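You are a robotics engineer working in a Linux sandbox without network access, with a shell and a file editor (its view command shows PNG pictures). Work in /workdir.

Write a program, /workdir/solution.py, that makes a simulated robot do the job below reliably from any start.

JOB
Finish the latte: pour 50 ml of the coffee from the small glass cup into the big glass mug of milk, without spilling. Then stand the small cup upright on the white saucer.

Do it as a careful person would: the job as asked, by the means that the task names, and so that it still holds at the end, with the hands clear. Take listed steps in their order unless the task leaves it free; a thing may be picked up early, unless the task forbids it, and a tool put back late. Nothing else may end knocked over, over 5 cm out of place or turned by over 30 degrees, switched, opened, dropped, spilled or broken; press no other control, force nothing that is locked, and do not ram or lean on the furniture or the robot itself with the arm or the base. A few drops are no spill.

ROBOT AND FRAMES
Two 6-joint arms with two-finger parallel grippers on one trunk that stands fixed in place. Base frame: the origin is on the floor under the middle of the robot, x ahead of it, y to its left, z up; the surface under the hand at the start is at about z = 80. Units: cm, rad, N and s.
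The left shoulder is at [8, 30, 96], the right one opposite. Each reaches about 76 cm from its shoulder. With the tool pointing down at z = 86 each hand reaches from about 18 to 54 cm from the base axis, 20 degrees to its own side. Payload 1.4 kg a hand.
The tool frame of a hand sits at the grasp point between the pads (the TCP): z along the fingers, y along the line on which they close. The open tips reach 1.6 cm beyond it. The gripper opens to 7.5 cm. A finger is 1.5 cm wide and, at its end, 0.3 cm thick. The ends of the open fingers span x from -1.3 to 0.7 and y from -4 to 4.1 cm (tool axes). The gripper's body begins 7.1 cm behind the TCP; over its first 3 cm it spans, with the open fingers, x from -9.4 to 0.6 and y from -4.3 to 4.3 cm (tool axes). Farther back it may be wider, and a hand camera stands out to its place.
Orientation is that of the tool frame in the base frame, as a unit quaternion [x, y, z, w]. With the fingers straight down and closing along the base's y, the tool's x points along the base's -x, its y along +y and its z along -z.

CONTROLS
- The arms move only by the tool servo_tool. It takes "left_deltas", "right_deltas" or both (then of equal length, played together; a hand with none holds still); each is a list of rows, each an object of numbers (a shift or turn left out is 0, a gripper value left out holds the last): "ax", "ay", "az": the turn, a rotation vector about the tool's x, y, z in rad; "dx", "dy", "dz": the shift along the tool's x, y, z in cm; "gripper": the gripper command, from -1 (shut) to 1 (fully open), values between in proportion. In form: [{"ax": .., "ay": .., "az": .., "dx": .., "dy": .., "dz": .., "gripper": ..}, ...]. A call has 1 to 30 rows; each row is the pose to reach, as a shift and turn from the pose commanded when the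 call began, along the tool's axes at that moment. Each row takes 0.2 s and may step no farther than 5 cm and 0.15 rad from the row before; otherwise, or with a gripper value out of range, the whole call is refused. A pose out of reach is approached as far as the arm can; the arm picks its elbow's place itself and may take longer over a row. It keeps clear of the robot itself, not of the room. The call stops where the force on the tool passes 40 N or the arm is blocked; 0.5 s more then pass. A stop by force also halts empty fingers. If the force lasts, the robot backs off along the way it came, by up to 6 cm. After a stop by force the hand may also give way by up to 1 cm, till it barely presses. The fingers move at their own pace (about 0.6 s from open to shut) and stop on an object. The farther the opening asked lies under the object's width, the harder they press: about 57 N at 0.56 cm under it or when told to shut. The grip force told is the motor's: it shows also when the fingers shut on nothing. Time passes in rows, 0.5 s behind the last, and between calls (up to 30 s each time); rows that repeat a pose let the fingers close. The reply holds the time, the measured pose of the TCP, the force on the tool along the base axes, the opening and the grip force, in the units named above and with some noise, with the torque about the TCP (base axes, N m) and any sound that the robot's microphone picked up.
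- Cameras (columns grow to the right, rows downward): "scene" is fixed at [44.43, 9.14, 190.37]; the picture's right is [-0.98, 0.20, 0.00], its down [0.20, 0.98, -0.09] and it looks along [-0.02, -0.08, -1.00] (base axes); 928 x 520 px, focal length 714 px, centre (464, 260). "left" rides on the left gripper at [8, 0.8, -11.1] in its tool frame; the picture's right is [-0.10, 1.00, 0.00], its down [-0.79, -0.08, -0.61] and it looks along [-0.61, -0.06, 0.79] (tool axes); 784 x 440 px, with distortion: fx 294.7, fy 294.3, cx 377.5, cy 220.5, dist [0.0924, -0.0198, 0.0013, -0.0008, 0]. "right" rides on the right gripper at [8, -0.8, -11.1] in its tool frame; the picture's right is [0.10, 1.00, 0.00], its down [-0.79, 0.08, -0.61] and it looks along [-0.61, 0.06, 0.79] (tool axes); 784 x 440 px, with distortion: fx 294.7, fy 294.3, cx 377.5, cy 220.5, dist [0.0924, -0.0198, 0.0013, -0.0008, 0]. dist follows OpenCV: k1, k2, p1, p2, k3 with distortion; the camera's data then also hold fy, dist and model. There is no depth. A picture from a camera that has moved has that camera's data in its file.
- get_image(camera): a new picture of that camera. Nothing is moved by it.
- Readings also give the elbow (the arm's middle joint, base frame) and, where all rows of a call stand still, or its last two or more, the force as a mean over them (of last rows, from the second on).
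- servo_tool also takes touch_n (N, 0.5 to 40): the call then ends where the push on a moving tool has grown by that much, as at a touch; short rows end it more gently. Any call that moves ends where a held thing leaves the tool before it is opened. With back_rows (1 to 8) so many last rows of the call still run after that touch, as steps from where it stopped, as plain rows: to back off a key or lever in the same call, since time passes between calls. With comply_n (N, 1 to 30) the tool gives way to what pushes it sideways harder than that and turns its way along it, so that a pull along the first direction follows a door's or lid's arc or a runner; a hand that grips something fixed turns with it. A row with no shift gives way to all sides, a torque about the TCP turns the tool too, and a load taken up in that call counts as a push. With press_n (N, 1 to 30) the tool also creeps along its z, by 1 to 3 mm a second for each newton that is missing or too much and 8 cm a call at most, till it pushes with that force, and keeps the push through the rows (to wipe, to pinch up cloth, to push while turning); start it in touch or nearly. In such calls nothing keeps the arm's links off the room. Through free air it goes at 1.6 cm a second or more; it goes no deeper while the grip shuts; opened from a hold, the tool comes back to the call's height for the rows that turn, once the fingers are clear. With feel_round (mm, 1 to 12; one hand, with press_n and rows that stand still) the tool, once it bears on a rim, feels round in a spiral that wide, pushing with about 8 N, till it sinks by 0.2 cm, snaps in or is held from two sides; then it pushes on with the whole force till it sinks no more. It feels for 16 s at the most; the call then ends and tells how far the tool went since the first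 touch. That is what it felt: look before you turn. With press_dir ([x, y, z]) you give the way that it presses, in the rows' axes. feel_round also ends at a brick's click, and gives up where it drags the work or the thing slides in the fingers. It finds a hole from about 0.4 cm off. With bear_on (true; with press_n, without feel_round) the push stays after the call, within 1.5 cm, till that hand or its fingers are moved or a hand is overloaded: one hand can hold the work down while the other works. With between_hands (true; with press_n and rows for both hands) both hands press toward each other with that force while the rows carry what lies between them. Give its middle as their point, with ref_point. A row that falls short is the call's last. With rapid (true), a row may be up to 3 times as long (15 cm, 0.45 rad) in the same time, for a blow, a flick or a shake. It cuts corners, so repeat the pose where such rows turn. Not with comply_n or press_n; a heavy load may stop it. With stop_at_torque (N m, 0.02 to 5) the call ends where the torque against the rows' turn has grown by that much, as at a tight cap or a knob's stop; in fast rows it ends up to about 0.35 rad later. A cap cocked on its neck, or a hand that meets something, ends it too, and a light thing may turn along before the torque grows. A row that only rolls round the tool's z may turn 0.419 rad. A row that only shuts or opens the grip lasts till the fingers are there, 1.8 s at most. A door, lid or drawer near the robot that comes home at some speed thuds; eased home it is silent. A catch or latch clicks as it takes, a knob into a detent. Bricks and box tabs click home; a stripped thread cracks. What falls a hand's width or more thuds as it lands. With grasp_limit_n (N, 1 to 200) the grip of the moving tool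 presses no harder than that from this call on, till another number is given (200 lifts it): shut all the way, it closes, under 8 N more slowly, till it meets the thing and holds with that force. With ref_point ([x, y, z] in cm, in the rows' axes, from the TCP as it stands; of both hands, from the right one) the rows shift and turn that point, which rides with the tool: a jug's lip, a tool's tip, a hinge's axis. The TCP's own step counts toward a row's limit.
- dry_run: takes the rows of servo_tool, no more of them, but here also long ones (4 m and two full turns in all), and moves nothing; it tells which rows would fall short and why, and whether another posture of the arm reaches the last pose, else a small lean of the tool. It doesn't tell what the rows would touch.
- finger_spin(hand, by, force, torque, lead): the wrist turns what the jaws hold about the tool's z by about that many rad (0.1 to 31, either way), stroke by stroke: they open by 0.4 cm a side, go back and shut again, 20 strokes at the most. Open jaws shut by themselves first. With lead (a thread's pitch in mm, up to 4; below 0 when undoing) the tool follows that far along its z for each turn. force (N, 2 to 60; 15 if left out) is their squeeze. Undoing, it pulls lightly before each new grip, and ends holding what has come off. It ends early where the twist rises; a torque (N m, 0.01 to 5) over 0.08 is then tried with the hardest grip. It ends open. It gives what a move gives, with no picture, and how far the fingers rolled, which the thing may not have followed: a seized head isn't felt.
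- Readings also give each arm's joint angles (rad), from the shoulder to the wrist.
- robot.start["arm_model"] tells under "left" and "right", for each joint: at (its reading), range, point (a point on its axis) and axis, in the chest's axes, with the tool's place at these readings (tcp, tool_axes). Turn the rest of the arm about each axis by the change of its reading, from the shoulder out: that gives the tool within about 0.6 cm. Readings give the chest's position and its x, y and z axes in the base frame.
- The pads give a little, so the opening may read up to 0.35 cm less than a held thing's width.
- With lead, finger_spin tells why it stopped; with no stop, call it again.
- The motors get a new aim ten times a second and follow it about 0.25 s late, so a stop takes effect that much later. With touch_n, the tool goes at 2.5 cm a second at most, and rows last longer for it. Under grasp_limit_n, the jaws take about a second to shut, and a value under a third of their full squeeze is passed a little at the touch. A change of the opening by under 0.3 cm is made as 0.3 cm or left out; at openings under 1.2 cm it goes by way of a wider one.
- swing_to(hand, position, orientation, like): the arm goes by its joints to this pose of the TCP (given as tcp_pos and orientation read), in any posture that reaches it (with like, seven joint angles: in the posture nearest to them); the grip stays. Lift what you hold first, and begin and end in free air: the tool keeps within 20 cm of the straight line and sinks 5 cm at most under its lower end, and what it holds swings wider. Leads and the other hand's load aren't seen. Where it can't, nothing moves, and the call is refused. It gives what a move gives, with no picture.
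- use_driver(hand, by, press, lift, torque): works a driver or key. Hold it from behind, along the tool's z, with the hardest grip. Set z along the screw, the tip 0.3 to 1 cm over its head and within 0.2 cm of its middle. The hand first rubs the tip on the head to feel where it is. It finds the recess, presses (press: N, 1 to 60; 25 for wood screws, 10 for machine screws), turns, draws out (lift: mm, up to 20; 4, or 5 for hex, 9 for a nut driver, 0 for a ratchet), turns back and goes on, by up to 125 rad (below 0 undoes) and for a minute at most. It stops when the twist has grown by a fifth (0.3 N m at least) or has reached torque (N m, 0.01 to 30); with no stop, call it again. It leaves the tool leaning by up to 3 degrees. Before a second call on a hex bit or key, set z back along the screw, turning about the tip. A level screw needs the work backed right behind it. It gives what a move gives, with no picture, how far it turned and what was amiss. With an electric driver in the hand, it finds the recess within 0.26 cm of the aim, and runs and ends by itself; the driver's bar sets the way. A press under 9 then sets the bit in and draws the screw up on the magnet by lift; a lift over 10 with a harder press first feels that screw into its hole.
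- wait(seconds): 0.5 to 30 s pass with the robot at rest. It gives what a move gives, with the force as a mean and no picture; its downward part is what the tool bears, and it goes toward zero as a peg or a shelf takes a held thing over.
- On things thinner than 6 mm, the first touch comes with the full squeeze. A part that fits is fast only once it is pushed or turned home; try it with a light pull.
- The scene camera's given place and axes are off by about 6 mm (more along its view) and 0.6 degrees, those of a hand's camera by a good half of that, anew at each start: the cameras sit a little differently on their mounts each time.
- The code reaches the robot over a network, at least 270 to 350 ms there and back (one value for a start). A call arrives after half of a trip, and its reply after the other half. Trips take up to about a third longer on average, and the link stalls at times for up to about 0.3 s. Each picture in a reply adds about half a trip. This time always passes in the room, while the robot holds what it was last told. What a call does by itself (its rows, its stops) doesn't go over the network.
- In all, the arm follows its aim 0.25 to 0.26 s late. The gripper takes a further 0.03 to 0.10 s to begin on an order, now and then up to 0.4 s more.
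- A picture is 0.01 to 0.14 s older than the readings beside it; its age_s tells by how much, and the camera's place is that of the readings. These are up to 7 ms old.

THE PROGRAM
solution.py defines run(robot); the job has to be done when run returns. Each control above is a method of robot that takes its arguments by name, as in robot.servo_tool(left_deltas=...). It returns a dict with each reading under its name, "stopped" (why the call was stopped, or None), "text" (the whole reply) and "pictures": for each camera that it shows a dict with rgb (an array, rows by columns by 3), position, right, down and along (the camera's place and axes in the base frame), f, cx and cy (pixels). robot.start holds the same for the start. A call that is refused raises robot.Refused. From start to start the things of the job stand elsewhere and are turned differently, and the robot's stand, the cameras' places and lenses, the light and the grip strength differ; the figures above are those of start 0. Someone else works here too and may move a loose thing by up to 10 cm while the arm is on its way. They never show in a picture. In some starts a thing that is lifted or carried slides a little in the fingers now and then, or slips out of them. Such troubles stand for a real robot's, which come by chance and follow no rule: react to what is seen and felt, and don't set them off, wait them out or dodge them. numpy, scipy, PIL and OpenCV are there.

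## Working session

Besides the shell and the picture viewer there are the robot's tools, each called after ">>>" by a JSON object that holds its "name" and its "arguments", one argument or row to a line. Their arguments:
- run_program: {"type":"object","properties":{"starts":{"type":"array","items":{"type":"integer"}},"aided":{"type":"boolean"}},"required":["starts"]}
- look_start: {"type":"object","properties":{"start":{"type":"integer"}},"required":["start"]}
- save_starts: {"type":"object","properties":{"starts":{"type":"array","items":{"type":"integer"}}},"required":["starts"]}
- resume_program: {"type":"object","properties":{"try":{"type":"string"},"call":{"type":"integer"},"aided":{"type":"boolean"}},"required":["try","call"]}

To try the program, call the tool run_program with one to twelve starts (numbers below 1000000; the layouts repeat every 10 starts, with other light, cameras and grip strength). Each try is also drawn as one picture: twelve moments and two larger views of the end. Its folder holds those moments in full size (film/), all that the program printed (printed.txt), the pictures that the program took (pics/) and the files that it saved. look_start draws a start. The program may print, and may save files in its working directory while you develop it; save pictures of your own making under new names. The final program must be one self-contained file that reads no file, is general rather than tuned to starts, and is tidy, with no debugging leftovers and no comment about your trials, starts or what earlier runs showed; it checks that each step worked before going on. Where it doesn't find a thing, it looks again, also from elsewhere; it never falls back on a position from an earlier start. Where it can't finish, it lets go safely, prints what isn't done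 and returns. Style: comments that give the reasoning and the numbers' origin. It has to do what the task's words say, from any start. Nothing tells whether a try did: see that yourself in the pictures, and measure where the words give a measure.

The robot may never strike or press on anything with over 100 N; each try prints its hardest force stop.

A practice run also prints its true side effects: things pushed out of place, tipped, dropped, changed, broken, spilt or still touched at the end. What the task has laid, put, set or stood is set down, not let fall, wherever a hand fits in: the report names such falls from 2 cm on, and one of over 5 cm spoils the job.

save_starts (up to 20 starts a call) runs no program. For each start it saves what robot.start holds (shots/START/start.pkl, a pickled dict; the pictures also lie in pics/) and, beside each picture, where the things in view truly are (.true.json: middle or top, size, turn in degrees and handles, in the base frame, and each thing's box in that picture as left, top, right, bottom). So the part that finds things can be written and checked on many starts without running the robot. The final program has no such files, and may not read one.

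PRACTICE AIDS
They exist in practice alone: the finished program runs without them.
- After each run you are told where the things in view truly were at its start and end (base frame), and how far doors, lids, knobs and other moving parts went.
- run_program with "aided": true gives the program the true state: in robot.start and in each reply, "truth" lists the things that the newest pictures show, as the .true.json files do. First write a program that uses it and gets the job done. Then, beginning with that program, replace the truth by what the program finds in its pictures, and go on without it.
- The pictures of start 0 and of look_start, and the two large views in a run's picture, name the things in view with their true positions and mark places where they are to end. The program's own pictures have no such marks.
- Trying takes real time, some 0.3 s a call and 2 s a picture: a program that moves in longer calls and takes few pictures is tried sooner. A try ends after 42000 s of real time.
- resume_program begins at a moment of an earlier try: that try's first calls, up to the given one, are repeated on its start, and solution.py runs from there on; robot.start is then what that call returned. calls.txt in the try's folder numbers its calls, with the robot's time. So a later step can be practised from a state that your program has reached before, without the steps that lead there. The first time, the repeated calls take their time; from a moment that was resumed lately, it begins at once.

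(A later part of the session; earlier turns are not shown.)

```bash
cd /workdir; wc -l core.py; cat dev/tail.py; cat build.sh
```

```text
1057 core.py


# ======== debug hooks (dev only) ========
import pickle as _pk, sys as _sys
_LOG=open('log.txt','w'); _DATA=[]; _S={'t':0,'truth':[],'n':0}
def _log(*a): print(f"{_S['t']:6.1f}",*a,file=_LOG,flush=True)
def _cup():
    return [(o['centre'],o['yaw'],o['tilt']) for o in _S['truth'] if o['name']=='small glass cup']
def _r(x,n=2): return np.round(np.asarray(x,float),n).tolist()
class _R:
    def __init__(s,r): s._r=r; s.start=r.start; s.Refused=r.Refused
    def servo_tool(s,**k):
        r=s._r.servo_tool(**k); _S['t']=r['time_s']; _S['n']+=1; h='left' if 'left_deltas' in k else 'right'
        f=_sys._getframe(1); names=[]
        while f and len(names)<5: names.append(f.f_code.co_name); f=f.f_back
        _log('#',_S['n'],h,len(k[h+'_deltas']),'<'.join(n for n in names if n not in('send','follow')),r[h+'_tcp_pos'],'w',r[h+'_width'],r[h+'_grasp_force'],'F',r[h+'_contact_force'],(r['stopped'] or '')[:70])
        return r
    def get_image(s,**k):
        r=s._r.get_image(**k); _S['n']+=1; _S['truth']=r.get('truth',[]); _S['pic']=r['pictures'][k['camera']]; _S['picn']=_S['n']
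        _DATA.append(('pic',_S['n'],k['camera'],_S['pic'],_S['truth'])); return r
    def __getattr__(s,k):
        _S['n']+=1; return getattr(s._r,k)
_fit=fit_pose
def fit_pose(view,o,guess,spread,lean):
    p,s=_fit(view,o,guess,spread,lean); who=_sys._getframe(1).f_code.co_name
    if who=='find_near': who=_sys._getframe(2).f_code.co_name
    _log('FIT',_S['picn'],who,'score',round(s,2),'at',_r(p.place),'d',_r(p.place-guess.place),'lean',_r(np.degrees(turn_between(guess.axes,p.axes)),1),_cup())
    _DATA.append(('fit',_S['picn'],who,(guess.place,guess.axes),(p.place,p.axes),s,spread,lean,o(view,p).points)); return p,s
_rc=read_coffee
def read_coffee(view,cup,up,*a):
    v=_rc(view,cup,up,*a); _log('LEVEL',_S['picn'],'%.1f %.2f'%v); _DATA.append(('level',_S['picn'],(cup.place,cup.axes),up,v[0])); return v
def _wrap(cls,name,fmt):
    f=getattr(cls,name)
    def g(s,*a,**k):
        r=f(s,*a,**k); _log(name.upper(),fmt(s,a,r)); return r
    setattr(cls,name,g)
_wrap(Job,'survey',lambda s,a,r:[None if x is None else _r(x,1) for x in (s.cup,s.mug,s.saucer,None if s.handle is None else np.degrees(s.handle))])
_wrap(Job,'choose_grasp',lambda s,a,r:(r[0].name,round(np.degrees(r[1])),'handle rel',round(np.degrees(wrap(s.handle-r[1])))))
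_wrap(Job,'see_held_cup',lambda s,a,r:('tcp in cup',_r(s.in_hand.inverse().place),'rot',_r(np.degrees(turn_between(GRASP.axes,s.in_hand.inverse().axes)),1)))
def _tl(s,a,r):
    p=a[0]; c=s.holder.pose@p.in_hand; o=f'heading {np.degrees(p.heading):.0f} skew {np.degrees(p.skew):.0f} {np.degrees(a[1]):.1f}->{np.degrees(a[2]):.1f} reached {np.degrees(np.arccos(min(1,c.axes[2,2]))):.1f} lip-mug {_r(c.at(p.lip)-p.rim)}'
    if _PEEK and a[2]>a[1]+0.1 and a[2]>0.6: s.holder.look(); o+=_true(s,p,c)
    return o
_wrap(Job,'tilt',_tl)
_PEEK=False; _DUMP='full'
def _true(s,p,c):
    T={o['name']:o for o in _S['truth']}
    if 'small glass cup' not in T or 'double-wall glass mug' not in T: return ''
    k,m=T['small glass cup'],T['double-wall glass mug']; rim=np.array(m['centre'])-1.8*level_way(np.radians(m['yaw']))+5.2*UP
    A=turn((np.radians(k['tilt'])-np.arccos(c.axes[2,2]))*np.cross(UP,level_way(p.heading+p.skew)))@c.axes
    t=Pose(np.array(k['centre'])-A@(1.3*level_way(s.held_handle)+3.8*UP),A); q=t.inverse().at(rim+np.vstack([circle(r,0,90) for r in (4.1,4.5)]))
    gap=np.hypot(np.hypot(q[:,0],q[:,1])-np.interp(q[:,2],GLASS[:,1],GLASS[:,0]),np.maximum(0,np.abs(q[:,2]-3.8)-3.8)).min()
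    d=turn(-(p.heading+p.skew)*UP)@(t.at(p.lip)-rim)
    return f' TRUE tilt {k["tilt"]} lip {_r(d,1)} gap {gap:.1f}'
def _dump(s):
    a=s.holder; a.rise(); rim=np.array([48.,-3,86]); p=Pour(rim,a.radial(rim)+0.5,np.radians(45),np.pi,s.in_hand)
    a.move(p.tool(0.0,2.0)); s.tilt(p,0,1.0,0,0.4); s.tilt(p,1.0,1.85,0); s.robot.wait(seconds=4); s.tilt(p,1.85,0,2,0.4)
    s.carry_aside(0); raise SystemError
_pour=Job.pour
def _p(s):
    if _DUMP=='full':
        s.pick_up(True); s.survey(); p=plan_pour(s.holder,s.mug,s.held_handle,s.in_hand)[0]; s.holder.move(p.tool(0.0,3.5),8.0,1.0); s.gauge(s.see_held_cup())
        s.tilt(p,0,0.45,2.0); s.aim(p,0.45); s.tilt(p,0.45,0,3.5); print('readings',_r(s.readings,1)); _dump(s)
    _pour(s)
    if _DUMP=='after': _dump(s)
Job.pour=_p
_run=run
def run(robot):
    try: _run(_R(robot))
    except SystemError: print('practice dump done')
    finally: _pk.dump(_DATA,open('data.pkl','wb'))
#!/bin/sh
cd /workdir; if [ "$1" = dbg ]; then cat core.py dev/tail.py > solution.py; else cp core.py solution.py; fi; python3 -c "import ast;ast.parse(open('/workdir/solution.py').read())"
```

```bash
cd /workdir; sed -n 1,420p core.py
```

```text
"""Pour 50 ml of coffee from the small glass cup into the mug of milk, then stand the cup on the saucer.

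The overhead camera finds the three things to about a centimetre. The joints are soft and the
readings are off by some degrees, so each fine move is then aimed by the hand's own camera, which
sees hand and thing in one frame. The fingers take the cup from the side and from above, at a
slant that lets this camera look level through the glass: that makes the cup its own measuring
glass. The coffee goes in by stages, and what is left is read after each.

Lengths are in cm, volumes in ml and angles in rad.
"""
from dataclasses import dataclass

import cv2
import numpy as np
from scipy.spatial.transform import Rotation

WANTED = 50.0
# One more stage gives at least 3 ml, so it is only worth it if more than that is missing.
SHORTFALL = 3.0
UP = np.array([0.0, 0.0, 1.0])
COUNTER = 80.0

# The things, as (radius, height over their foot), traced from level pictures of them.
GLASS = np.array([(1.9, 0.1), (2.28, 0.27), (2.39, 0.7), (2.55, 2.3), (2.73, 4.9), (2.8, 7.3)])
BOWL = np.array([(1.7, 1.02), (1.93, 1.17), (2.06, 1.5), (2.2, 2.3), (2.39, 4.0), (2.45, 5.4), (2.52, 7.6)])
HANDLE = np.array([(3.7, 6.0), (4.2, 5.9), (4.7, 5.5), (5.05, 4.9), (5.1, 4.2), (4.6, 2.6), (3.4, 1.6)])
CUP_RIM = (2.56, 7.5)
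LIP = (2.75, 7.6)
MUG_RIM = (4.3, 10.3)
# The mug is aimed at by its mouth, so these heights count from there: outer wall, milk, and the rim's two edges.
MUG_WALL = np.array([(2.13, -10.35), (3.05, -9.1), (3.76, -6.6), (4.26, -3.55), (4.62, -0.3), (4.57, -0.05)])
MUG_MILK = np.array([(2.13, -9.1), (2.69, -8.1), (3.35, -6.1), (3.86, -3.55), (4.1, -3.0)])
MUG_EDGES = ((4.11, -0.05), (4.57, -0.25))
MUG_RADIUS, MUG_HANDLE_REACH = 4.55, 8.2
SAUCER_RIM = (7.45, 2.0)
SAUCER_WELL = 0.6

# The camera sits 8 cm beside and 11.1 cm behind the grasp point, so with the fingers
# atan(8 / 11.1) = 36 degrees below level it is as high as that point and looks level.
PITCH = np.radians(36)
# Low on the cup: it can slide 4 cm before the rim leaves the pads; the camera clears the counter by 2 cm.
GRIP_HEIGHT = 3.4
# The cup's axis lies a little beyond the grasp point, which keeps the fingers' edges back from the lip.
GRIP_DEPTH = 0.15
GRIP_FORCE = 60
HELD_WIDTH = (5.0, 5.8)
# The height of the grasp point at which the cup passes over the mug even if it has slid down to its rim.
TRAVEL_HEIGHT = COUNTER + MUG_RIM[1] + LIP[1] + 0.5


class Trouble(Exception):
    """A step did not work."""


class CupLost(Trouble):
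    """The cup has left the fingers."""


# ---------------------------------------------------------------- geometry

def turn(vector):
    return Rotation.from_rotvec(vector).as_matrix()


def turn_between(first, second):
    return Rotation.from_matrix(second @ first.T).as_rotvec()


def level_way(heading):
    return np.array([np.cos(heading), np.sin(heading), 0.0])


def heading_of(vector):
    return np.arctan2(vector[1], vector[0])


def wrap(angle):
    return (angle + np.pi) % (2 * np.pi) - np.pi


def apart(first, second):
    return np.linalg.norm((first - second)[..., :2], axis=-1)


def circle(radius, z, count):
    angles = np.arange(count) * 2 * np.pi / count
    return np.column_stack([radius * np.cos(angles), radius * np.sin(angles), np.full(count, z)])


def counter_grid(x_range, y_range, pitch):
    xy = np.mgrid[x_range[0]:x_range[1]:pitch, y_range[0]:y_range[1]:pitch].reshape(2, -1).T
    return np.column_stack([xy, np.full(len(xy), COUNTER)])


@dataclass
class Pose:
    """A place and three axes (as columns). A thing's pose has its foot as place and its z upward."""
    place: np.ndarray
    axes: np.ndarray

    def __matmul__(self, other):
        return Pose(self.at(other.place), self.axes @ other.axes)

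    def at(self, points):
        return self.place + points @ self.axes.T

    def inverse(self):
        return Pose(-self.axes.T @ self.place, self.axes.T)

    def shifted(self, shift):
        return Pose(self.place + shift, self.axes)

    def toward(self, other, share):
        return Pose(self.place + share * (other.place - self.place),
                    turn(share * turn_between(self.axes, other.axes)) @ self.axes)


def upright(place, heading=0.0):
    return Pose(np.array(place, float), turn(heading * UP))


def slanted(pitch):
    """Tool axes with the fingers ahead along x, pitched down, and closing along y."""
    return turn([0.0, pitch + np.pi / 2, 0.0])


# The tool as seen from the cup, whose x is taken along the hand's approach.
GRASP = Pose(np.array([-GRIP_DEPTH, 0.0, GRIP_HEIGHT]), slanted(PITCH))


def drawn_back(tool, distance):
    """The tool moved back along its fingers: the way to and from the cup."""
    return tool.shifted(-distance * tool.axes[:, 2])


# ---------------------------------------------------------------- the cup as a measuring glass

def bowl_radius(z):
    return np.interp(z, BOWL[:, 1], BOWL[:, 0])


def volume_under(level, slope=0.0):
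    """What the cup holds under a plane that meets its axis at level and rises by slope."""
    z = np.linspace(BOWL[0, 1], BOWL[-1, 1], 661)
    radius = bowl_radius(z)
    chord = np.clip((z - level) / (max(slope, 1e-6) * radius), -1.0, 1.0)
    return np.trapezoid(radius ** 2 * (np.arccos(chord) - chord * np.sqrt(1 - chord ** 2)), z)


def tilt_that_keeps(volume):
    """The tilt at which the surface of that much coffee reaches the lip."""
    tilts = np.radians(np.arange(89.0, 0.0, -1.0))
    kept = [volume_under(BOWL[-1, 1] - BOWL[-1, 0] * np.tan(t), np.tan(t)) for t in tilts]
    return np.interp(volume, kept, tilts)


# ---------------------------------------------------------------- pictures

class View:
    """One picture with its camera, and the edges in it."""

    def __init__(self, picture):
        self.eye = np.array(picture["position"], float)
        self.axes = np.array([picture["right"], picture["down"], picture["along"]], float)
        self.focal = np.array([picture["f"], picture.get("fy", picture["f"])])
        self.centre = np.array([picture["cx"], picture["cy"]])
        # The lenses' tangential terms move a point by a fraction of a pixel and are left out.
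        self.bulge = picture.get("dist", (0.0, 0.0))[:2]
        self.rgb = np.array(picture["rgb"], np.float32)
        grey = self.rgb.mean(axis=2)
        # A logarithm makes contrasts independent of the exposure; the floor keeps dark grain small.
        self.shade = np.log(grey + 0.25 * np.percentile(grey, 90))
        self._edges = {}

    def project(self, points):
        local = (points - self.eye) @ self.axes.T
        flat = local[..., :2] / np.maximum(local[..., 2:], 1.0)
        r2 = np.minimum(flat[..., :1] ** 2 + flat[..., 1:] ** 2, 3.0)
        return self.centre + self.focal * flat * (1 + self.bulge[0] * r2 + self.bulge[1] * r2 ** 2)

    @staticmethod
    def sample(image, pixels):
        rows = pixels.reshape(-1, pixels.shape[-2], 2).astype(np.float32)
        # OpenCV maps at most 32767 rows at a time.
        parts = [cv2.remap(image, rows[k:k + 30000], None, cv2.INTER_LINEAR) for k in range(0, len(rows), 30000)]
        return np.concatenate(parts).reshape(pixels.shape[:-1] + image.shape[2:])

    def shade_at(self, points):
        return self.sample(self.shade, self.project(points))

    def slopes(self, blur):
        smooth = cv2.GaussianBlur(self.shade, (0, 0), blur)
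        return cv2.Sobel(smooth, -1, 1, 0) / 8, cv2.Sobel(smooth, -1, 0, 1) / 8

    def edges(self, blur):
        """Per pixel the slope of the shade, and the direction of lines as a doubled angle."""
        if blur not in self._edges:
            fx, fy = self.slopes(0.9)
            size = np.hypot(fx, fy) + 1e-6
            # Saturated, so that the faint lines of glass count as much as the clutter behind it.
            weight = np.tanh(size / 0.04) / size ** 2
            lines = [cv2.GaussianBlur(m * weight, (0, 0), blur + 0.3) for m in (fx * fx - fy * fy, 2 * fx * fy)]
            self._edges[blur] = np.dstack([g * blur / 0.08 for g in self.slopes(blur)] + lines)
        return self._edges[blur]

    def match(self, points, tangents, blur):
        """How well a curve's points lie on a step from dark to bright, and on any line (-1 to 1).

        A step counts as positive where the picture is darker to the right of the curve's direction.
        """
        pixels = self.project(points)
        way = self.project(points + 0.05 * tangents) - pixels
        way /= np.linalg.norm(way, axis=-1, keepdims=True) + 1e-9
        nx, ny = way[..., 1], -way[..., 0]
        gx, gy, cos2, sin2 = np.moveaxis(self.sample(self.edges(blur), pixels), -1, 0)
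        step = (gx * nx + gy * ny) / np.sqrt(1 + gx ** 2 + gy ** 2)
        return step, cos2 * (nx * nx - ny * ny) + sin2 * 2 * nx * ny


class Overhead(View):
    """The scene camera's picture. It has no depth, but each rim's height and radius are known."""

    # The part of the counter that the hands reach, in steps of about two pixels.
    PLACES = counter_grid((22, 78), (-48, 48), 0.3)

    def __init__(self, picture):
        super().__init__(picture)
        middle = counter_grid((32, 65), (-25, 25), 1.0)[:, None]
        self.counter_shade = np.median(self.shade_at(middle))
        self.counter_tint = np.median(self.tint_at(middle))

    def tint_at(self, points):
        colour = self.sample(self.rgb, self.project(points)) + 5.0
        return np.log(colour.max(axis=-1) / colour.min(axis=-1))

    def clutter(self, points):
        """The share of these points that is not bare counter: darker than its shadows, or more coloured."""
        dark = self.shade_at(points) < self.counter_shade - 0.3
        return np.mean(dark | (self.tint_at(points) > self.counter_tint + 0.2), axis=-1)

    def ring(self, places, radius, z, blur=0.8):
        ring = circle(radius, z, 36)
        return [m.mean(axis=1) for m in self.match(places[:, None] + ring, np.cross(UP, ring), blur)]

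    def brightness(self, places, radius, z):
        return self.shade_at(places[:, None] + circle(radius, z, 16)) - self.counter_shade

    def cup_score(self, places):
        # The rim is a dark ring with bright counter around it, unlike the round parts of machines.
        around = np.percentile(self.brightness(places, 4.2, 5.0), 30, axis=1)
        return self.ring(places, *CUP_RIM)[1] + np.clip(around + 0.2, -0.5, 0.0)

    def mug_score(self, places):
        # A ring around foam that, but for spots of coffee, is no darker than the counter.
        foam = np.percentile(self.brightness(places, 2.8, 8.5), 30, axis=1)
        return self.ring(places, *MUG_RIM)[1] + np.clip(foam + 0.1, -0.5, 0.0)

    def saucer_score(self, places):
        # A disc that is brighter than its shadow and than the counter.
        white = np.median(self.brightness(places, 5.5, 1.5), axis=1)
        return self.ring(places, *SAUCER_RIM, blur=1.0)[0] + np.clip(white, -0.5, 0.0)

    def find(self, thing, foot=COUNTER, clear_of=None):
        """The foot of the cup, mug or saucer, or None. Whole rims score 0.7 to 0.9, clutter under 0.55."""
        places = self.PLACES + (foot - COUNTER) * UP
        if clear_of is not None:
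            places = places[apart(places, clear_of) > SAUCER_RIM[0]]
        scores = {"cup": self.cup_score, "mug": self.mug_score, "saucer": self.saucer_score}[thing](places)
        return places[scores.argmax()] if scores.max() > 0.55 else None

    def handle_heading(self, cup):
        """Clear glass shows only as a narrow rough streak on the smooth counter."""
        rough = np.abs(cv2.Laplacian(cv2.GaussianBlur(self.shade, (0, 0), 0.6), -1))
        rough = cv2.GaussianBlur(rough, (0, 0), 1.0) + 1e-3
        outward = circle(1.0, 0.0, 120)[:, None]
        arc = cup + outward * HANDLE[:5, :1] + UP * HANDLE[:5, 1:]
        on, left, right = (self.sample(rough, self.project(arc + side * np.cross(UP, outward)))
                           for side in (0.0, 1.1, -1.1))
        return heading_of(outward[np.log(on / np.maximum(left, right)).mean(axis=1).argmax(), 0])


@dataclass
class Outline:
    """Points of a thing's outline in its own frame, and their weights as steps and as lines."""
    points: np.ndarray
    tangents: np.ndarray
    steps: np.ndarray
    lines: np.ndarray

    @classmethod
    def of(cls, points, tangents, step=0.0, line=0.0):
        share = np.full(len(points), 1.0 / len(points))
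        return cls(points, tangents, step * share, line * share)

    @classmethod
    def ring(cls, radius, z, count, **weights):
        points = circle(radius, z, count)
        return cls.of(points, np.cross(UP, points), **weights)

    def __add__(self, other):
        return Outline(*(np.concatenate(pair) for pair in zip(vars(self).values(), vars(other).values())))


def silhouette(view, pose, profile, count):
    """Points and tangents along the sides and the foot of a round convex body, clockwise in the picture."""
    cloud = np.vstack([circle(radius, z, 72) for radius, z in profile])
    pixels = view.project(pose.at(cloud)).astype(np.float32)
    order = cv2.convexHull(pixels, returnPoints=False)[:, 0]
    order = np.append(order, order[0])
    run = np.append(0, np.cumsum(np.linalg.norm(np.diff(pixels[order], axis=0), axis=1)))
    at = np.arange(count) * run[-1] / count
    before, points, after = (np.column_stack([np.interp((at + step) % run[-1], run, c) for c in cloud[order].T])
                             for step in (-2.0, 0.0, 2.0))
    keep = points[:, 2] < profile[-1, 1] - 0.05
    return points[keep], (after - before)[keep]


def cup_outline(view, pose):
    # Only the foot of the coffee is used, since that is the same at any level.
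    return (Outline.of(*silhouette(view, pose, BOWL[:4], 56), step=0.36)
            + Outline.of(*silhouette(view, pose, GLASS, 72), line=0.36)
            + Outline.ring(*CUP_RIM, 40, line=0.28))


def mug_outline(view, pose):
    # The thick rim alone shows several rings, which would leave the distance open by 2 cm.
    outline = (Outline.of(*silhouette(view, pose, MUG_WALL, 90), line=0.3)
               + Outline.of(*silhouette(view, pose, MUG_MILK, 60), line=0.2))
    for edge in MUG_EDGES:
        outline += Outline.ring(*edge, 60, line=0.25)
    return outline


def saucer_outline(view, pose):
    """The rim about its own middle. The step from white to counter tells it from the rings of the well."""
    return Outline.ring(SAUCER_RIM[0], 0.0, 72, step=0.5, line=0.5)


def past(held_cup, outline_of):
    """outline_of for a hand that holds the cup: what that hides, or what lies outside the picture, has no weight."""
    def visible(view, pose):
        outline = outline_of(view, pose)
        pixels = view.project(pose.at(outline.points))
        cup = view.project(held_cup.at(np.vstack([circle(radius + 0.2, z, 24) for radius, z in GLASS])))
        cover = cv2.convexHull(cup.astype(np.float32))
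        shown = np.array([cv2.pointPolygonTest(cover, tuple(pixel), False) < 0 for pixel in pixels])
        shown &= np.all((pixels > 0) & (pixels < view.shade.shape[::-1]), axis=1)
        # Less than half an outline is no proof of the thing.
        gain = shown / max((outline.steps + outline.lines) @ shown, 0.5)
        return Outline(outline.points, outline.tangents, gain * outline.steps, gain * outline.lines)
    return visible


def fit_pose(view, outline_of, guess, spread, lean):
    """The pose near guess (within about spread and lean) whose outline lies best on the picture's edges.

    Each round draws poses around the best ones of the last, on ever sharper edges. Returns pose and score.
    """
    random = np.random.default_rng(0)
    scale = np.array([spread] * 3 + [lean] * 2)
    mean, cover = np.zeros(5), np.eye(5)

    def moved(change):
        return guess.place + change[..., :3], turn(change[..., 3:] @ guess.axes[:, :2].T) @ guess.axes

    for number, blur in enumerate([4.0] * 3 + [2.5] * 3 + [1.5] * 3 + [1.0] * 5):
        outline = outline_of(view, Pose(*moved(mean * scale)))
        tries = random.multivariate_normal(mean, cover, 3000 if number < 2 else 500)
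        places, axes = moved(tries * scale)
        axes = axes.transpose(0, 2, 1)
        step, line = view.match(places[:, None] + outline.points @ axes, outline.tangents @ axes, blur)
        scores = step @ outline.steps + line @ outline.lines
        # A slight pull toward the guess settles what the picture leaves open.
        best = np.argsort(0.003 * (tries ** 2).sum(axis=1) - scores)[:40]
        mean, cover = tries[best[:15]].mean(axis=0), 1.5 * np.cov(tries[best].T) + 0.075 * cover
    return Pose(*moved(mean * scale)), scores[best[0]]


def find_near(view, outline_of, guess, spread, least):
    """The thing's pose, or None if it isn't there: cameras and readings together err by less than 4 cm.

    least is the score asked for: about three quarters of what the outline gets where it fits.
    """
    pose, score = fit_pose(view, outline_of, guess, spread, 0.05)
    return pose if score > least and np.linalg.norm(pose.place - guess.place) < 4.0 else None


def read_coffee(view, cup, up):
    """The ml in the cup and how clearly they show (0 to 1). up is the true vertical to within 5 degrees.

    The coffee is darker than anything seen through the empty glass above it. Its upper border in the
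    picture is the surface's near edge if the camera is below the surface, and else the far edge, in
    which case the near one shows as a thin bright line.
    """
    levels = np.arange(1.2, 7.0, 0.02)[:, None]
    eye = cup.inverse().at(view.eye)
    across = np.arcsin(np.linspace(-0.88, 0.88, 41))
    near, far = (np.column_stack([np.cos(a), np.sin(a)]) for a in heading_of(eye) + np.array([across, np.pi - across]))
    foot, top = view.project(cup.at(np.outer([2.0, 5.0], UP)))
    rise = (top - foot) / np.linalg.norm(top - foot)
    smooth = cv2.GaussianBlur(view.shade, (0, 0), 0.9)

    def shades(around, downhill):
        """Just under, on and just over (2 pixels) the surface's edge at each level."""
        z = levels - bowl_radius(levels) * (around @ downhill)
        z = levels - bowl_radius(z) * (around @ downhill)
        pixels = view.project(cup.at(np.dstack([bowl_radius(z)[..., None] * around, z])))
        return np.array([view.sample(smooth, pixels + step * rise) for step in (-2.0, 0.0, 2.0)])

    expected = (cup.axes.T @ up)[:2] / (cup.axes.T @ up)[2]
    best = (-np.inf, 0.0, 0.0)
    for change in np.mgrid[-0.09:0.091:0.015, -0.09:0.091:0.015].reshape(2, -1).T:
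        downhill = expected + change
        from_above = levels < eye[2] + eye[:2] @ downhill
        under, on, over = front = shades(near, downhill)
        line = np.tanh((on - np.maximum(under, over)) / 0.03 + 0.3).clip(0.0).mean(axis=1) * from_above[:, 0]
        under, on, over = np.where(from_above, shades(far, downhill), front)
        # The border is where the shade is steepest, which the unsaturated term brings out.
        border = (0.8 * np.tanh((over - under) / 0.06) + 0.2 * np.tanh((over - under) / 0.4)).mean(axis=1)
        scores = border + 0.3 * line - 5.0 * change @ change
```

```bash
cd /workdir; sed -n 420,760p core.py
```

```text
        scores = border + 0.3 * line - 5.0 * change @ change
        best = max(best, (scores.max(), levels[scores.argmax(), 0], np.linalg.norm(downhill)))
    return volume_under(best[1], best[2]), best[0]


# ---------------------------------------------------------------- the arms

class Arm:
    """One arm: its kinematics for planning, and its moves."""

    JOINTS = [0, 1, 3, 4, 5, 6]     # the model's third joint is fixed

    def __init__(self, robot, name):
        self.robot, self.name = robot, name
        self.side = 1.0 if name == "left" else -1.0
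        self.reading = robot.start
        self.holding = False
        model = robot.start["arm_model"][name]
        chest = Pose(np.array(robot.start["chest position"]), np.array(robot.start["chest axes"]).T)
        self.rest, self.limits, points, axes = (np.array(model[key], float)[self.JOINTS]
                                                for key in ("at", "range", "point", "axis"))
        self.points = chest.at(points)
        self.joint_axes = axes @ chest.axes.T / np.linalg.norm(axes, axis=1, keepdims=True)
        self.tool = chest @ Pose(np.array(model["tcp"]), Rotation.from_matrix(np.array(model["tool_axes"]).T).as_matrix())
        self.span = np.linalg.norm(np.diff(self.points[1:4], axis=0), axis=1).sum()
        self.base = self.points[0]

    def forward(self, angles):
        link, points, axes = upright([0, 0, 0]), [], []
        for point, axis, spin in zip(self.points, self.joint_axes, turn(self.joint_axes * (angles - self.rest)[:, None])):
            points.append(link.at(point))
            axes.append(link.axes @ axis)
            link = link @ Pose(point - spin @ point, spin)
        return link @ self.tool, np.array(points), np.array(axes)

    def slack(self, poses):
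        """The least room that the joints have along these poses, in rad; below 0 where one is out of reach."""
        angles, least = self.rest, np.inf
        for goal in poses:
            for _ in range(30):
                tool, points, axes = self.forward(angles)
                # A turn is weighed with the 20 cm from the wrist to the fingertips.
                miss = np.append(goal.place - tool.place, 20 * turn_between(tool.axes, goal.axes))
                if np.linalg.norm(miss) < 0.1:
                    break
                slopes = np.vstack([np.cross(axes, tool.place - points).T, 20 * axes.T])
                step = np.linalg.solve(slopes.T @ slopes + np.eye(6), slopes.T @ miss)
                angles = np.clip(angles + step / max(1.0, np.abs(step).max() / 0.5), *self.limits.T)
            else:
                return -np.linalg.norm(miss) / 20
            # Reach to spare counts at 10 cm for a rad.
            spare = (self.span - np.linalg.norm(points[3] - points[1])) / 10
            least = min(least, spare, (angles - self.limits[:, 0]).min(), (self.limits[:, 1] - angles).min())
        return least

    def radial(self, place):
        """The heading from the arm's base to a place: the approach that needs no bend of the wrist."""
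        return heading_of(place - self.base)

    @property
    def pose(self):
        return Pose(np.array(self.reading[self.name + "_tcp_pos"]),
                    Rotation.from_quat(self.reading[self.name + "_orientation"]).as_matrix())

    @property
    def width(self):
        return self.reading[self.name + "_width"]

    def look(self):
        return View(self.robot.get_image(camera=self.name)["pictures"][self.name])

    def send(self, rows, **options):
        self.reading = self.robot.servo_tool(**{self.name + "_deltas": rows}, **options)
        stopped = self.reading["stopped"] or ""
        if self.holding and (self.width < HELD_WIDTH[0] - 0.5 or "left the tool" in stopped):
            raise CupLost("the cup has slipped out of the fingers")
        return stopped

    def follow(self, poses):
        """Go through the poses, one a row. Rows count from the measured pose, so the arm's sag drops out."""
        back = self.pose.inverse()
        steps = [back @ pose for pose in poses]
        rows = [dict(zip(("dx", "dy", "dz", "ax", "ay", "az"),
                         np.append(step.place, Rotation.from_matrix(step.axes).as_rotvec()).tolist())) for step in steps]
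        stopped = self.send(rows)
        if stopped:
            raise Trouble(f"the {self.name} arm was stopped: {stopped}")

    def move(self, goal, speed=12.0, within=None):
        """Go straight, easing in and out so that the coffee stays calm; then trim the miss down to within."""
        for _ in range(4):
            start = self.pose
            # 25 cm of way take as long as a rad of turn; a row lasts 0.2 s, and the easing peaks at 1.5 times the mean.
            way = max(np.linalg.norm(goal.place - start.place), 25 * np.linalg.norm(turn_between(start.axes, goal.axes)))
            count = int(np.clip(np.ceil(1.5 * way / (0.2 * speed)), 2, 30))
            shares = np.arange(1, count + 1) / count
            self.follow([start.toward(goal, s * s * (3 - 2 * s)) for s in shares])
            if within is None or np.linalg.norm(goal.place - self.pose.place) < within:
                break

    def rise(self, height=TRAVEL_HEIGHT, speed=12.0):
        if self.pose.place[2] < height - 1.0:
            self.move(self.pose.shifted((height - self.pose.place[2]) * UP), speed, within=1.0)

    def park(self, outward=0.0):
        """Beside the shoulder, where the arm hides nothing from the overhead camera."""
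        self.rise()
        goal = Pose(np.array([32.0 - outward, self.side * (39.0 + outward), TRAVEL_HEIGHT + 1.0]),
                    turn(self.side * 0.2 * UP) @ slanted(np.radians(70)))
        if apart(goal.place, self.pose.place) > 2.0:
            self.move(goal, speed=16.0)

    def grip(self):
        # Gently first, so that a cup that stands off centre is eased over and not struck.
        self.send([{"gripper": -1.0}], grasp_limit_n=12)
        self.send([{"gripper": -1.0}] * 2, grasp_limit_n=GRIP_FORCE)
        self.holding = HELD_WIDTH[0] < self.width < HELD_WIDTH[1]
        return self.holding

    def release(self):
        self.holding = False
        self.send([{"gripper": 1.0}])

    def back_off(self, distance=10.0):
        """Draw the open fingers away from the cup, then rise."""
        self.move(drawn_back(self.pose, distance), speed=8.0)
        self.rise()


# ---------------------------------------------------------------- plans

class Pour:
    """A way to tilt the held cup over the mug.

    The fingers are triangular plates that cover the cup's sides up past its rim, so a sideways
    stream would hit one, and tilting straight ahead takes the wrist out of reach. The cup is
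    therefore tilted diagonally, by skew from the approach, which passes in front of the plate.
    """

    # The corners of the lower parts of the shut hand, in tool axes: fingertips, body and camera.
    HAND = np.array([(x, side * y, z) for side in (1, -1) for x, y, z in (
        (-1.3, 3.1, 1.6), (0.7, 3.1, 1.6), (-3.5, 3.4, -0.8), (-6.0, 3.8, -3.5), (0.7, 4.0, -3.0),
        (-9.4, 4.5, -7.1), (0.6, 5.5, -7.1), (-4.5, 5.5, -7.1), (-9.4, 5.5, -10.0), (9.3, 2.0, -11.1))])
    WALL = np.vstack([circle(np.interp(z, GLASS[:, 1], GLASS[:, 0]), z, 24) for z in np.arange(0.1, 7.7, 0.5)])
    # Over the mug's rim: the soft joints lag by up to 1 cm.
    CLEARANCE = 1.2

    def __init__(self, rim, heading, skew, handle, in_hand):
        self.rim, self.heading, self.skew, self.in_hand = rim, heading, skew, in_hand
        self.lip = LIP[0] * level_way(skew) + LIP[1] * UP
        self.bow = (HANDLE[:, :1] + 0.35) * level_way(handle) + HANDLE[:, 1:] * UP
        self.first_tilt = np.radians(40)    # no coffee runs before this

    def tool(self, tilt, extra=0.0):
        """The tool's pose at a tilt: the lip over the mug's middle from first_tilt on, as low as clears the rim.

        A brisk stream flies 2 cm ahead of the lip, and its tail clings to the wall and drips 2 cm behind it.
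        """
        way = level_way(self.heading + self.skew)
        axes = turn(tilt * np.cross(UP, way)) @ turn(self.heading * UP)
        short = 4.0 * max(0.0, 1.0 - tilt / self.first_tilt) * way
        body = (np.vstack([self.WALL, self.bow, self.in_hand.inverse().at(self.HAND)]) - self.lip) @ axes.T - short
        # Beyond the rim the keep-out falls off at 45 degrees, down to the top of the mug's handle and past it.
        beyond = np.linalg.norm(body[:, :2], axis=1) - MUG_RADIUS - 0.5
        relief = np.clip(beyond, 0.0, 1.0) + np.maximum(beyond - (MUG_HANDLE_REACH - MUG_RADIUS), 0.0)
        height = self.CLEARANCE + extra - (body[:, 2] + relief).min()
        return Pose(self.rim - short + height * UP - axes @ self.lip, axes) @ self.in_hand.inverse()

    def slack(self, arm):
        return arm.slack([self.tool(tilt) for tilt in np.radians([0, 20, 35, 55, 85])])


def plan_pour(arm, mug, handle, in_hand):
    """The best Pour and its worth, or None. handle is the heading of the cup's handle from the approach."""
    best = None
    for skew in np.radians([45, -45, 53, -53, 60, -60]):
        # The handle must not hang under the lip, and a smaller skew passes the finger with more room.
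        penalty = 0.4 * max(0.0, np.radians(75) - abs(wrap(handle - skew))) + 0.8 * (abs(skew) - np.radians(45))
        if abs(wrap(handle - skew)) < np.radians(40) or (best and best[1] > 0.3 - penalty):
            continue
        # The arm reaches farthest when the coffee runs across the line from its shoulder.
        for bend in np.sign(skew) * np.radians([30, 15, 45, 0]):
            pour = Pour(mug + MUG_RIM[1] * UP, arm.radial(mug) + bend, skew, handle, in_hand)
            slack = pour.slack(arm)
            worth = min(slack, 0.3) - penalty
            if slack > 0.05 and (best is None or worth > best[1]):
                best = pour, worth
    return best


def handle_room(handle):
    """By how much the handle, at this heading from the approach, clears the fingers.

    Its bow stands 5.4 cm off the axis: pointing at the hand it has to fit between the shut fingers,
    and pointing away it has to stay beyond their front edges.
    """
    off = abs(wrap(handle))
    return max(np.radians(45) - off, off - np.radians(158))


def stance_worth(arm, scene, place, heading, mug, saucer):
    """How good it is for the hand to be at the cup at this place from this heading; None where it can't."""
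    way = level_way(heading)
    # Discs (distance back, radius) that cover fingers, body and camera, on their way in from 7 cm back.
    back, radius = np.array([(-0.5, 4.6), (3.0, 5.5), (7.0, 6.8), (11.0, 6.8), (15.0, 6.5), (21.0, 3.5)]).T
    discs = place - back[:, None] * way
    from_mug = (apart(discs, mug) - radius).min()
    # Only the camera, 14 to 18 cm back, is low enough to meet the saucer.
    from_saucer = np.inf if saucer is None else apart(place - np.array([[14.0], [18.0]]) * way, saucer).min()
    if from_mug < MUG_RADIUS + 1.5 or from_saucer < SAUCER_RIM[0] + 2.5:
        return None
    grasp = upright(place, heading) @ GRASP
    above = (TRAVEL_HEIGHT - grasp.place[2]) * UP
    slack = arm.slack([grasp.shifted(above - 8 * way), drawn_back(grasp, 6.0), grasp, grasp.shifted(above)])
    if slack < 0.08:
        return None
    swept = (discs[2:, None] + circle(1.0, 0.0, 12) * radius[2:, None, None]).reshape(-1, 3)
    swept = swept[swept[:, 0] > 32.0]       # nearer to the robot the counter may have ended
    clutter = scene.clutter(swept[None])[0] if len(swept) else 0.0
    return (min(slack, 0.35) - 0.1 * abs(wrap(heading - arm.radial(place))) - clutter
            - 0.15 * max(0.0, MUG_HANDLE_REACH + 1.0 - from_mug))


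def plan_grasps(arm, scene, cup, handle, mug, saucer):
    """(worth, heading) of each approach by which this arm can take the cup, the best first."""
    plans = []
    for heading in arm.radial(cup) + np.radians(np.arange(-80, 81, 5)):
        room = handle_room(handle - heading)
        worth = stance_worth(arm, scene, cup, heading, mug, saucer) if room > 0 else None
        if worth is not None:
            plans.append((worth + min(room, 0.25), heading))
    return sorted(plans, reverse=True)


# ---------------------------------------------------------------- the job

class Job:
    def __init__(self, robot):
        self.robot = robot
        self.arms = [Arm(robot, "left"), Arm(robot, "right")]
        self.scene = None
        self.cup = self.mug = self.saucer = None    # their feet, as the overhead camera sees them
        self.handle = None          # heading of the standing cup's handle
        self.in_hand = None         # the held cup's pose in the tool frame
        self.held_handle = None     # heading of its handle from the approach
        self.readings = []          # of the ml that the cup holds now
        self.poured = 0.0           # ml that went into the mug
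        self.total = None           # ml in cup and mug together; settled by the first stage of pouring

    @property
    def holder(self):
        return next((arm for arm in self.arms if arm.holding), None)

    @property
    def coffee(self):
        """The ml in the cup. A reflection can mislead one reading, but not those at other tilts."""
        if not self.readings:
            raise Trouble("can't read the level of the coffee")
        return np.median(self.readings)

    # ---- finding

    def overhead(self):
        """A new picture, and what it shows: the feet of cup, mug and saucer, each None where it doesn't show."""
        scene = self.scene = Overhead(self.robot.get_image(camera="scene")["pictures"]["scene"])
        saucer = scene.find("saucer")
        cup = None if self.holder else scene.find("cup")
        if cup is not None and saucer is not None and apart(cup, saucer) < SAUCER_RIM[0]:
            cup = scene.find("cup", COUNTER + SAUCER_WELL)
        return cup, scene.find("mug", clear_of=saucer), saucer

    def survey(self):
        """Find mug and saucer, and the cup unless it is held; the arms draw farther aside for each new look."""
        for outward in (0.0, 4.0, 8.0):
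            for arm in self.arms:
                if not arm.holding:
                    arm.park(outward)
                elif outward:
                    self.carry_aside(outward)
            self.cup, self.mug, self.saucer = self.overhead()
            needed = {"saucer": self.saucer, "mug": self.mug} | ({} if self.holder else {"cup": self.cup})
            missing = [name for name, place in needed.items() if place is None]
            if not missing:
                self.handle = None if self.holder else self.scene.handle_heading(self.cup)
                return
        raise Trouble("can't see the " + " or the ".join(missing))

    def anything_moved(self):
        """A last check from above before the hand goes down among the things, which move by 10 cm at most."""
        return any(now is not None and before is not None and 1.5 < apart(now, before) < 13.0
                   for now, before in zip(self.overhead(), (self.cup, self.mug, self.saucer)))

    # ---- holding

    def cup_pose(self):
        return self.holder.pose @ self.in_hand

    def carry(self, cup, speed=8.0, within=None):
        self.holder.move(cup @ self.in_hand.inverse(), speed, within)

    def carry_high(self, place, heading):
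        self.holder.rise(speed=8.0)
        self.carry(upright([place[0], place[1], TRAVEL_HEIGHT - GRIP_HEIGHT], heading))

    def carry_aside(self, outward):
        place = np.array([38.0 - outward, self.holder.side * (24.0 + 2 * outward), COUNTER])
        self.carry_high(place, self.holder.radial(place))

    def see_held_cup(self):
        """Look how the cup sits in the fingers now, as it may have slid. Returns the view."""
        view, guess = self.holder.look(), self.cup_pose()
        cup, score = fit_pose(view, cup_outline, guess, 0.25, 0.03)
        if score < 0.5:
            wide = fit_pose(view, cup_outline, guess.shifted(-1.5 * UP), 1.2, 0.1)
            cup, score = max((cup, score), wide, key=lambda fit: fit[1])
        if score < 0.3:
            raise Trouble("can't make out the cup in the hand")
        # Changes within the scatter of the fit (0.3 cm, 1.5 degrees) are averaged.
        if np.linalg.norm(cup.place - guess.place) < 0.3 and np.linalg.norm(turn_between(guess.axes, cup.axes)) < 0.026:
            cup = guess.toward(cup, 0.4)
        self.in_hand = self.holder.pose.inverse() @ cup
        return view

    def has_slid(self):
        """Whether the grasp point has left its place on the cup by enough to be worth a new grasp."""
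        return np.linalg.norm(self.in_hand.inverse().place - GRASP.place) > 1.0

    # ---- picking up

    def choose_grasp(self, to_pour):
        """Arm and approach; one that can go on to the mug or the saucer comes before one that has to pass the cup on."""
        options = []
        on_saucer = apart(self.cup, self.saucer) < SAUCER_RIM[0]
        for arm in self.arms:
            plans = plan_grasps(arm, self.scene, self.cup, self.handle, self.mug, None if on_saucer else self.saucer)
            if not plans:
                continue
            options.append((plans[0][0], arm, plans[0][1]))
            if not to_pour and self.plan_stance(arm):
                options.append((10 + plans[0][0], arm, plans[0][1]))
            if to_pour and plan_pour(arm, self.mug, np.pi, GRASP.inverse()):
```

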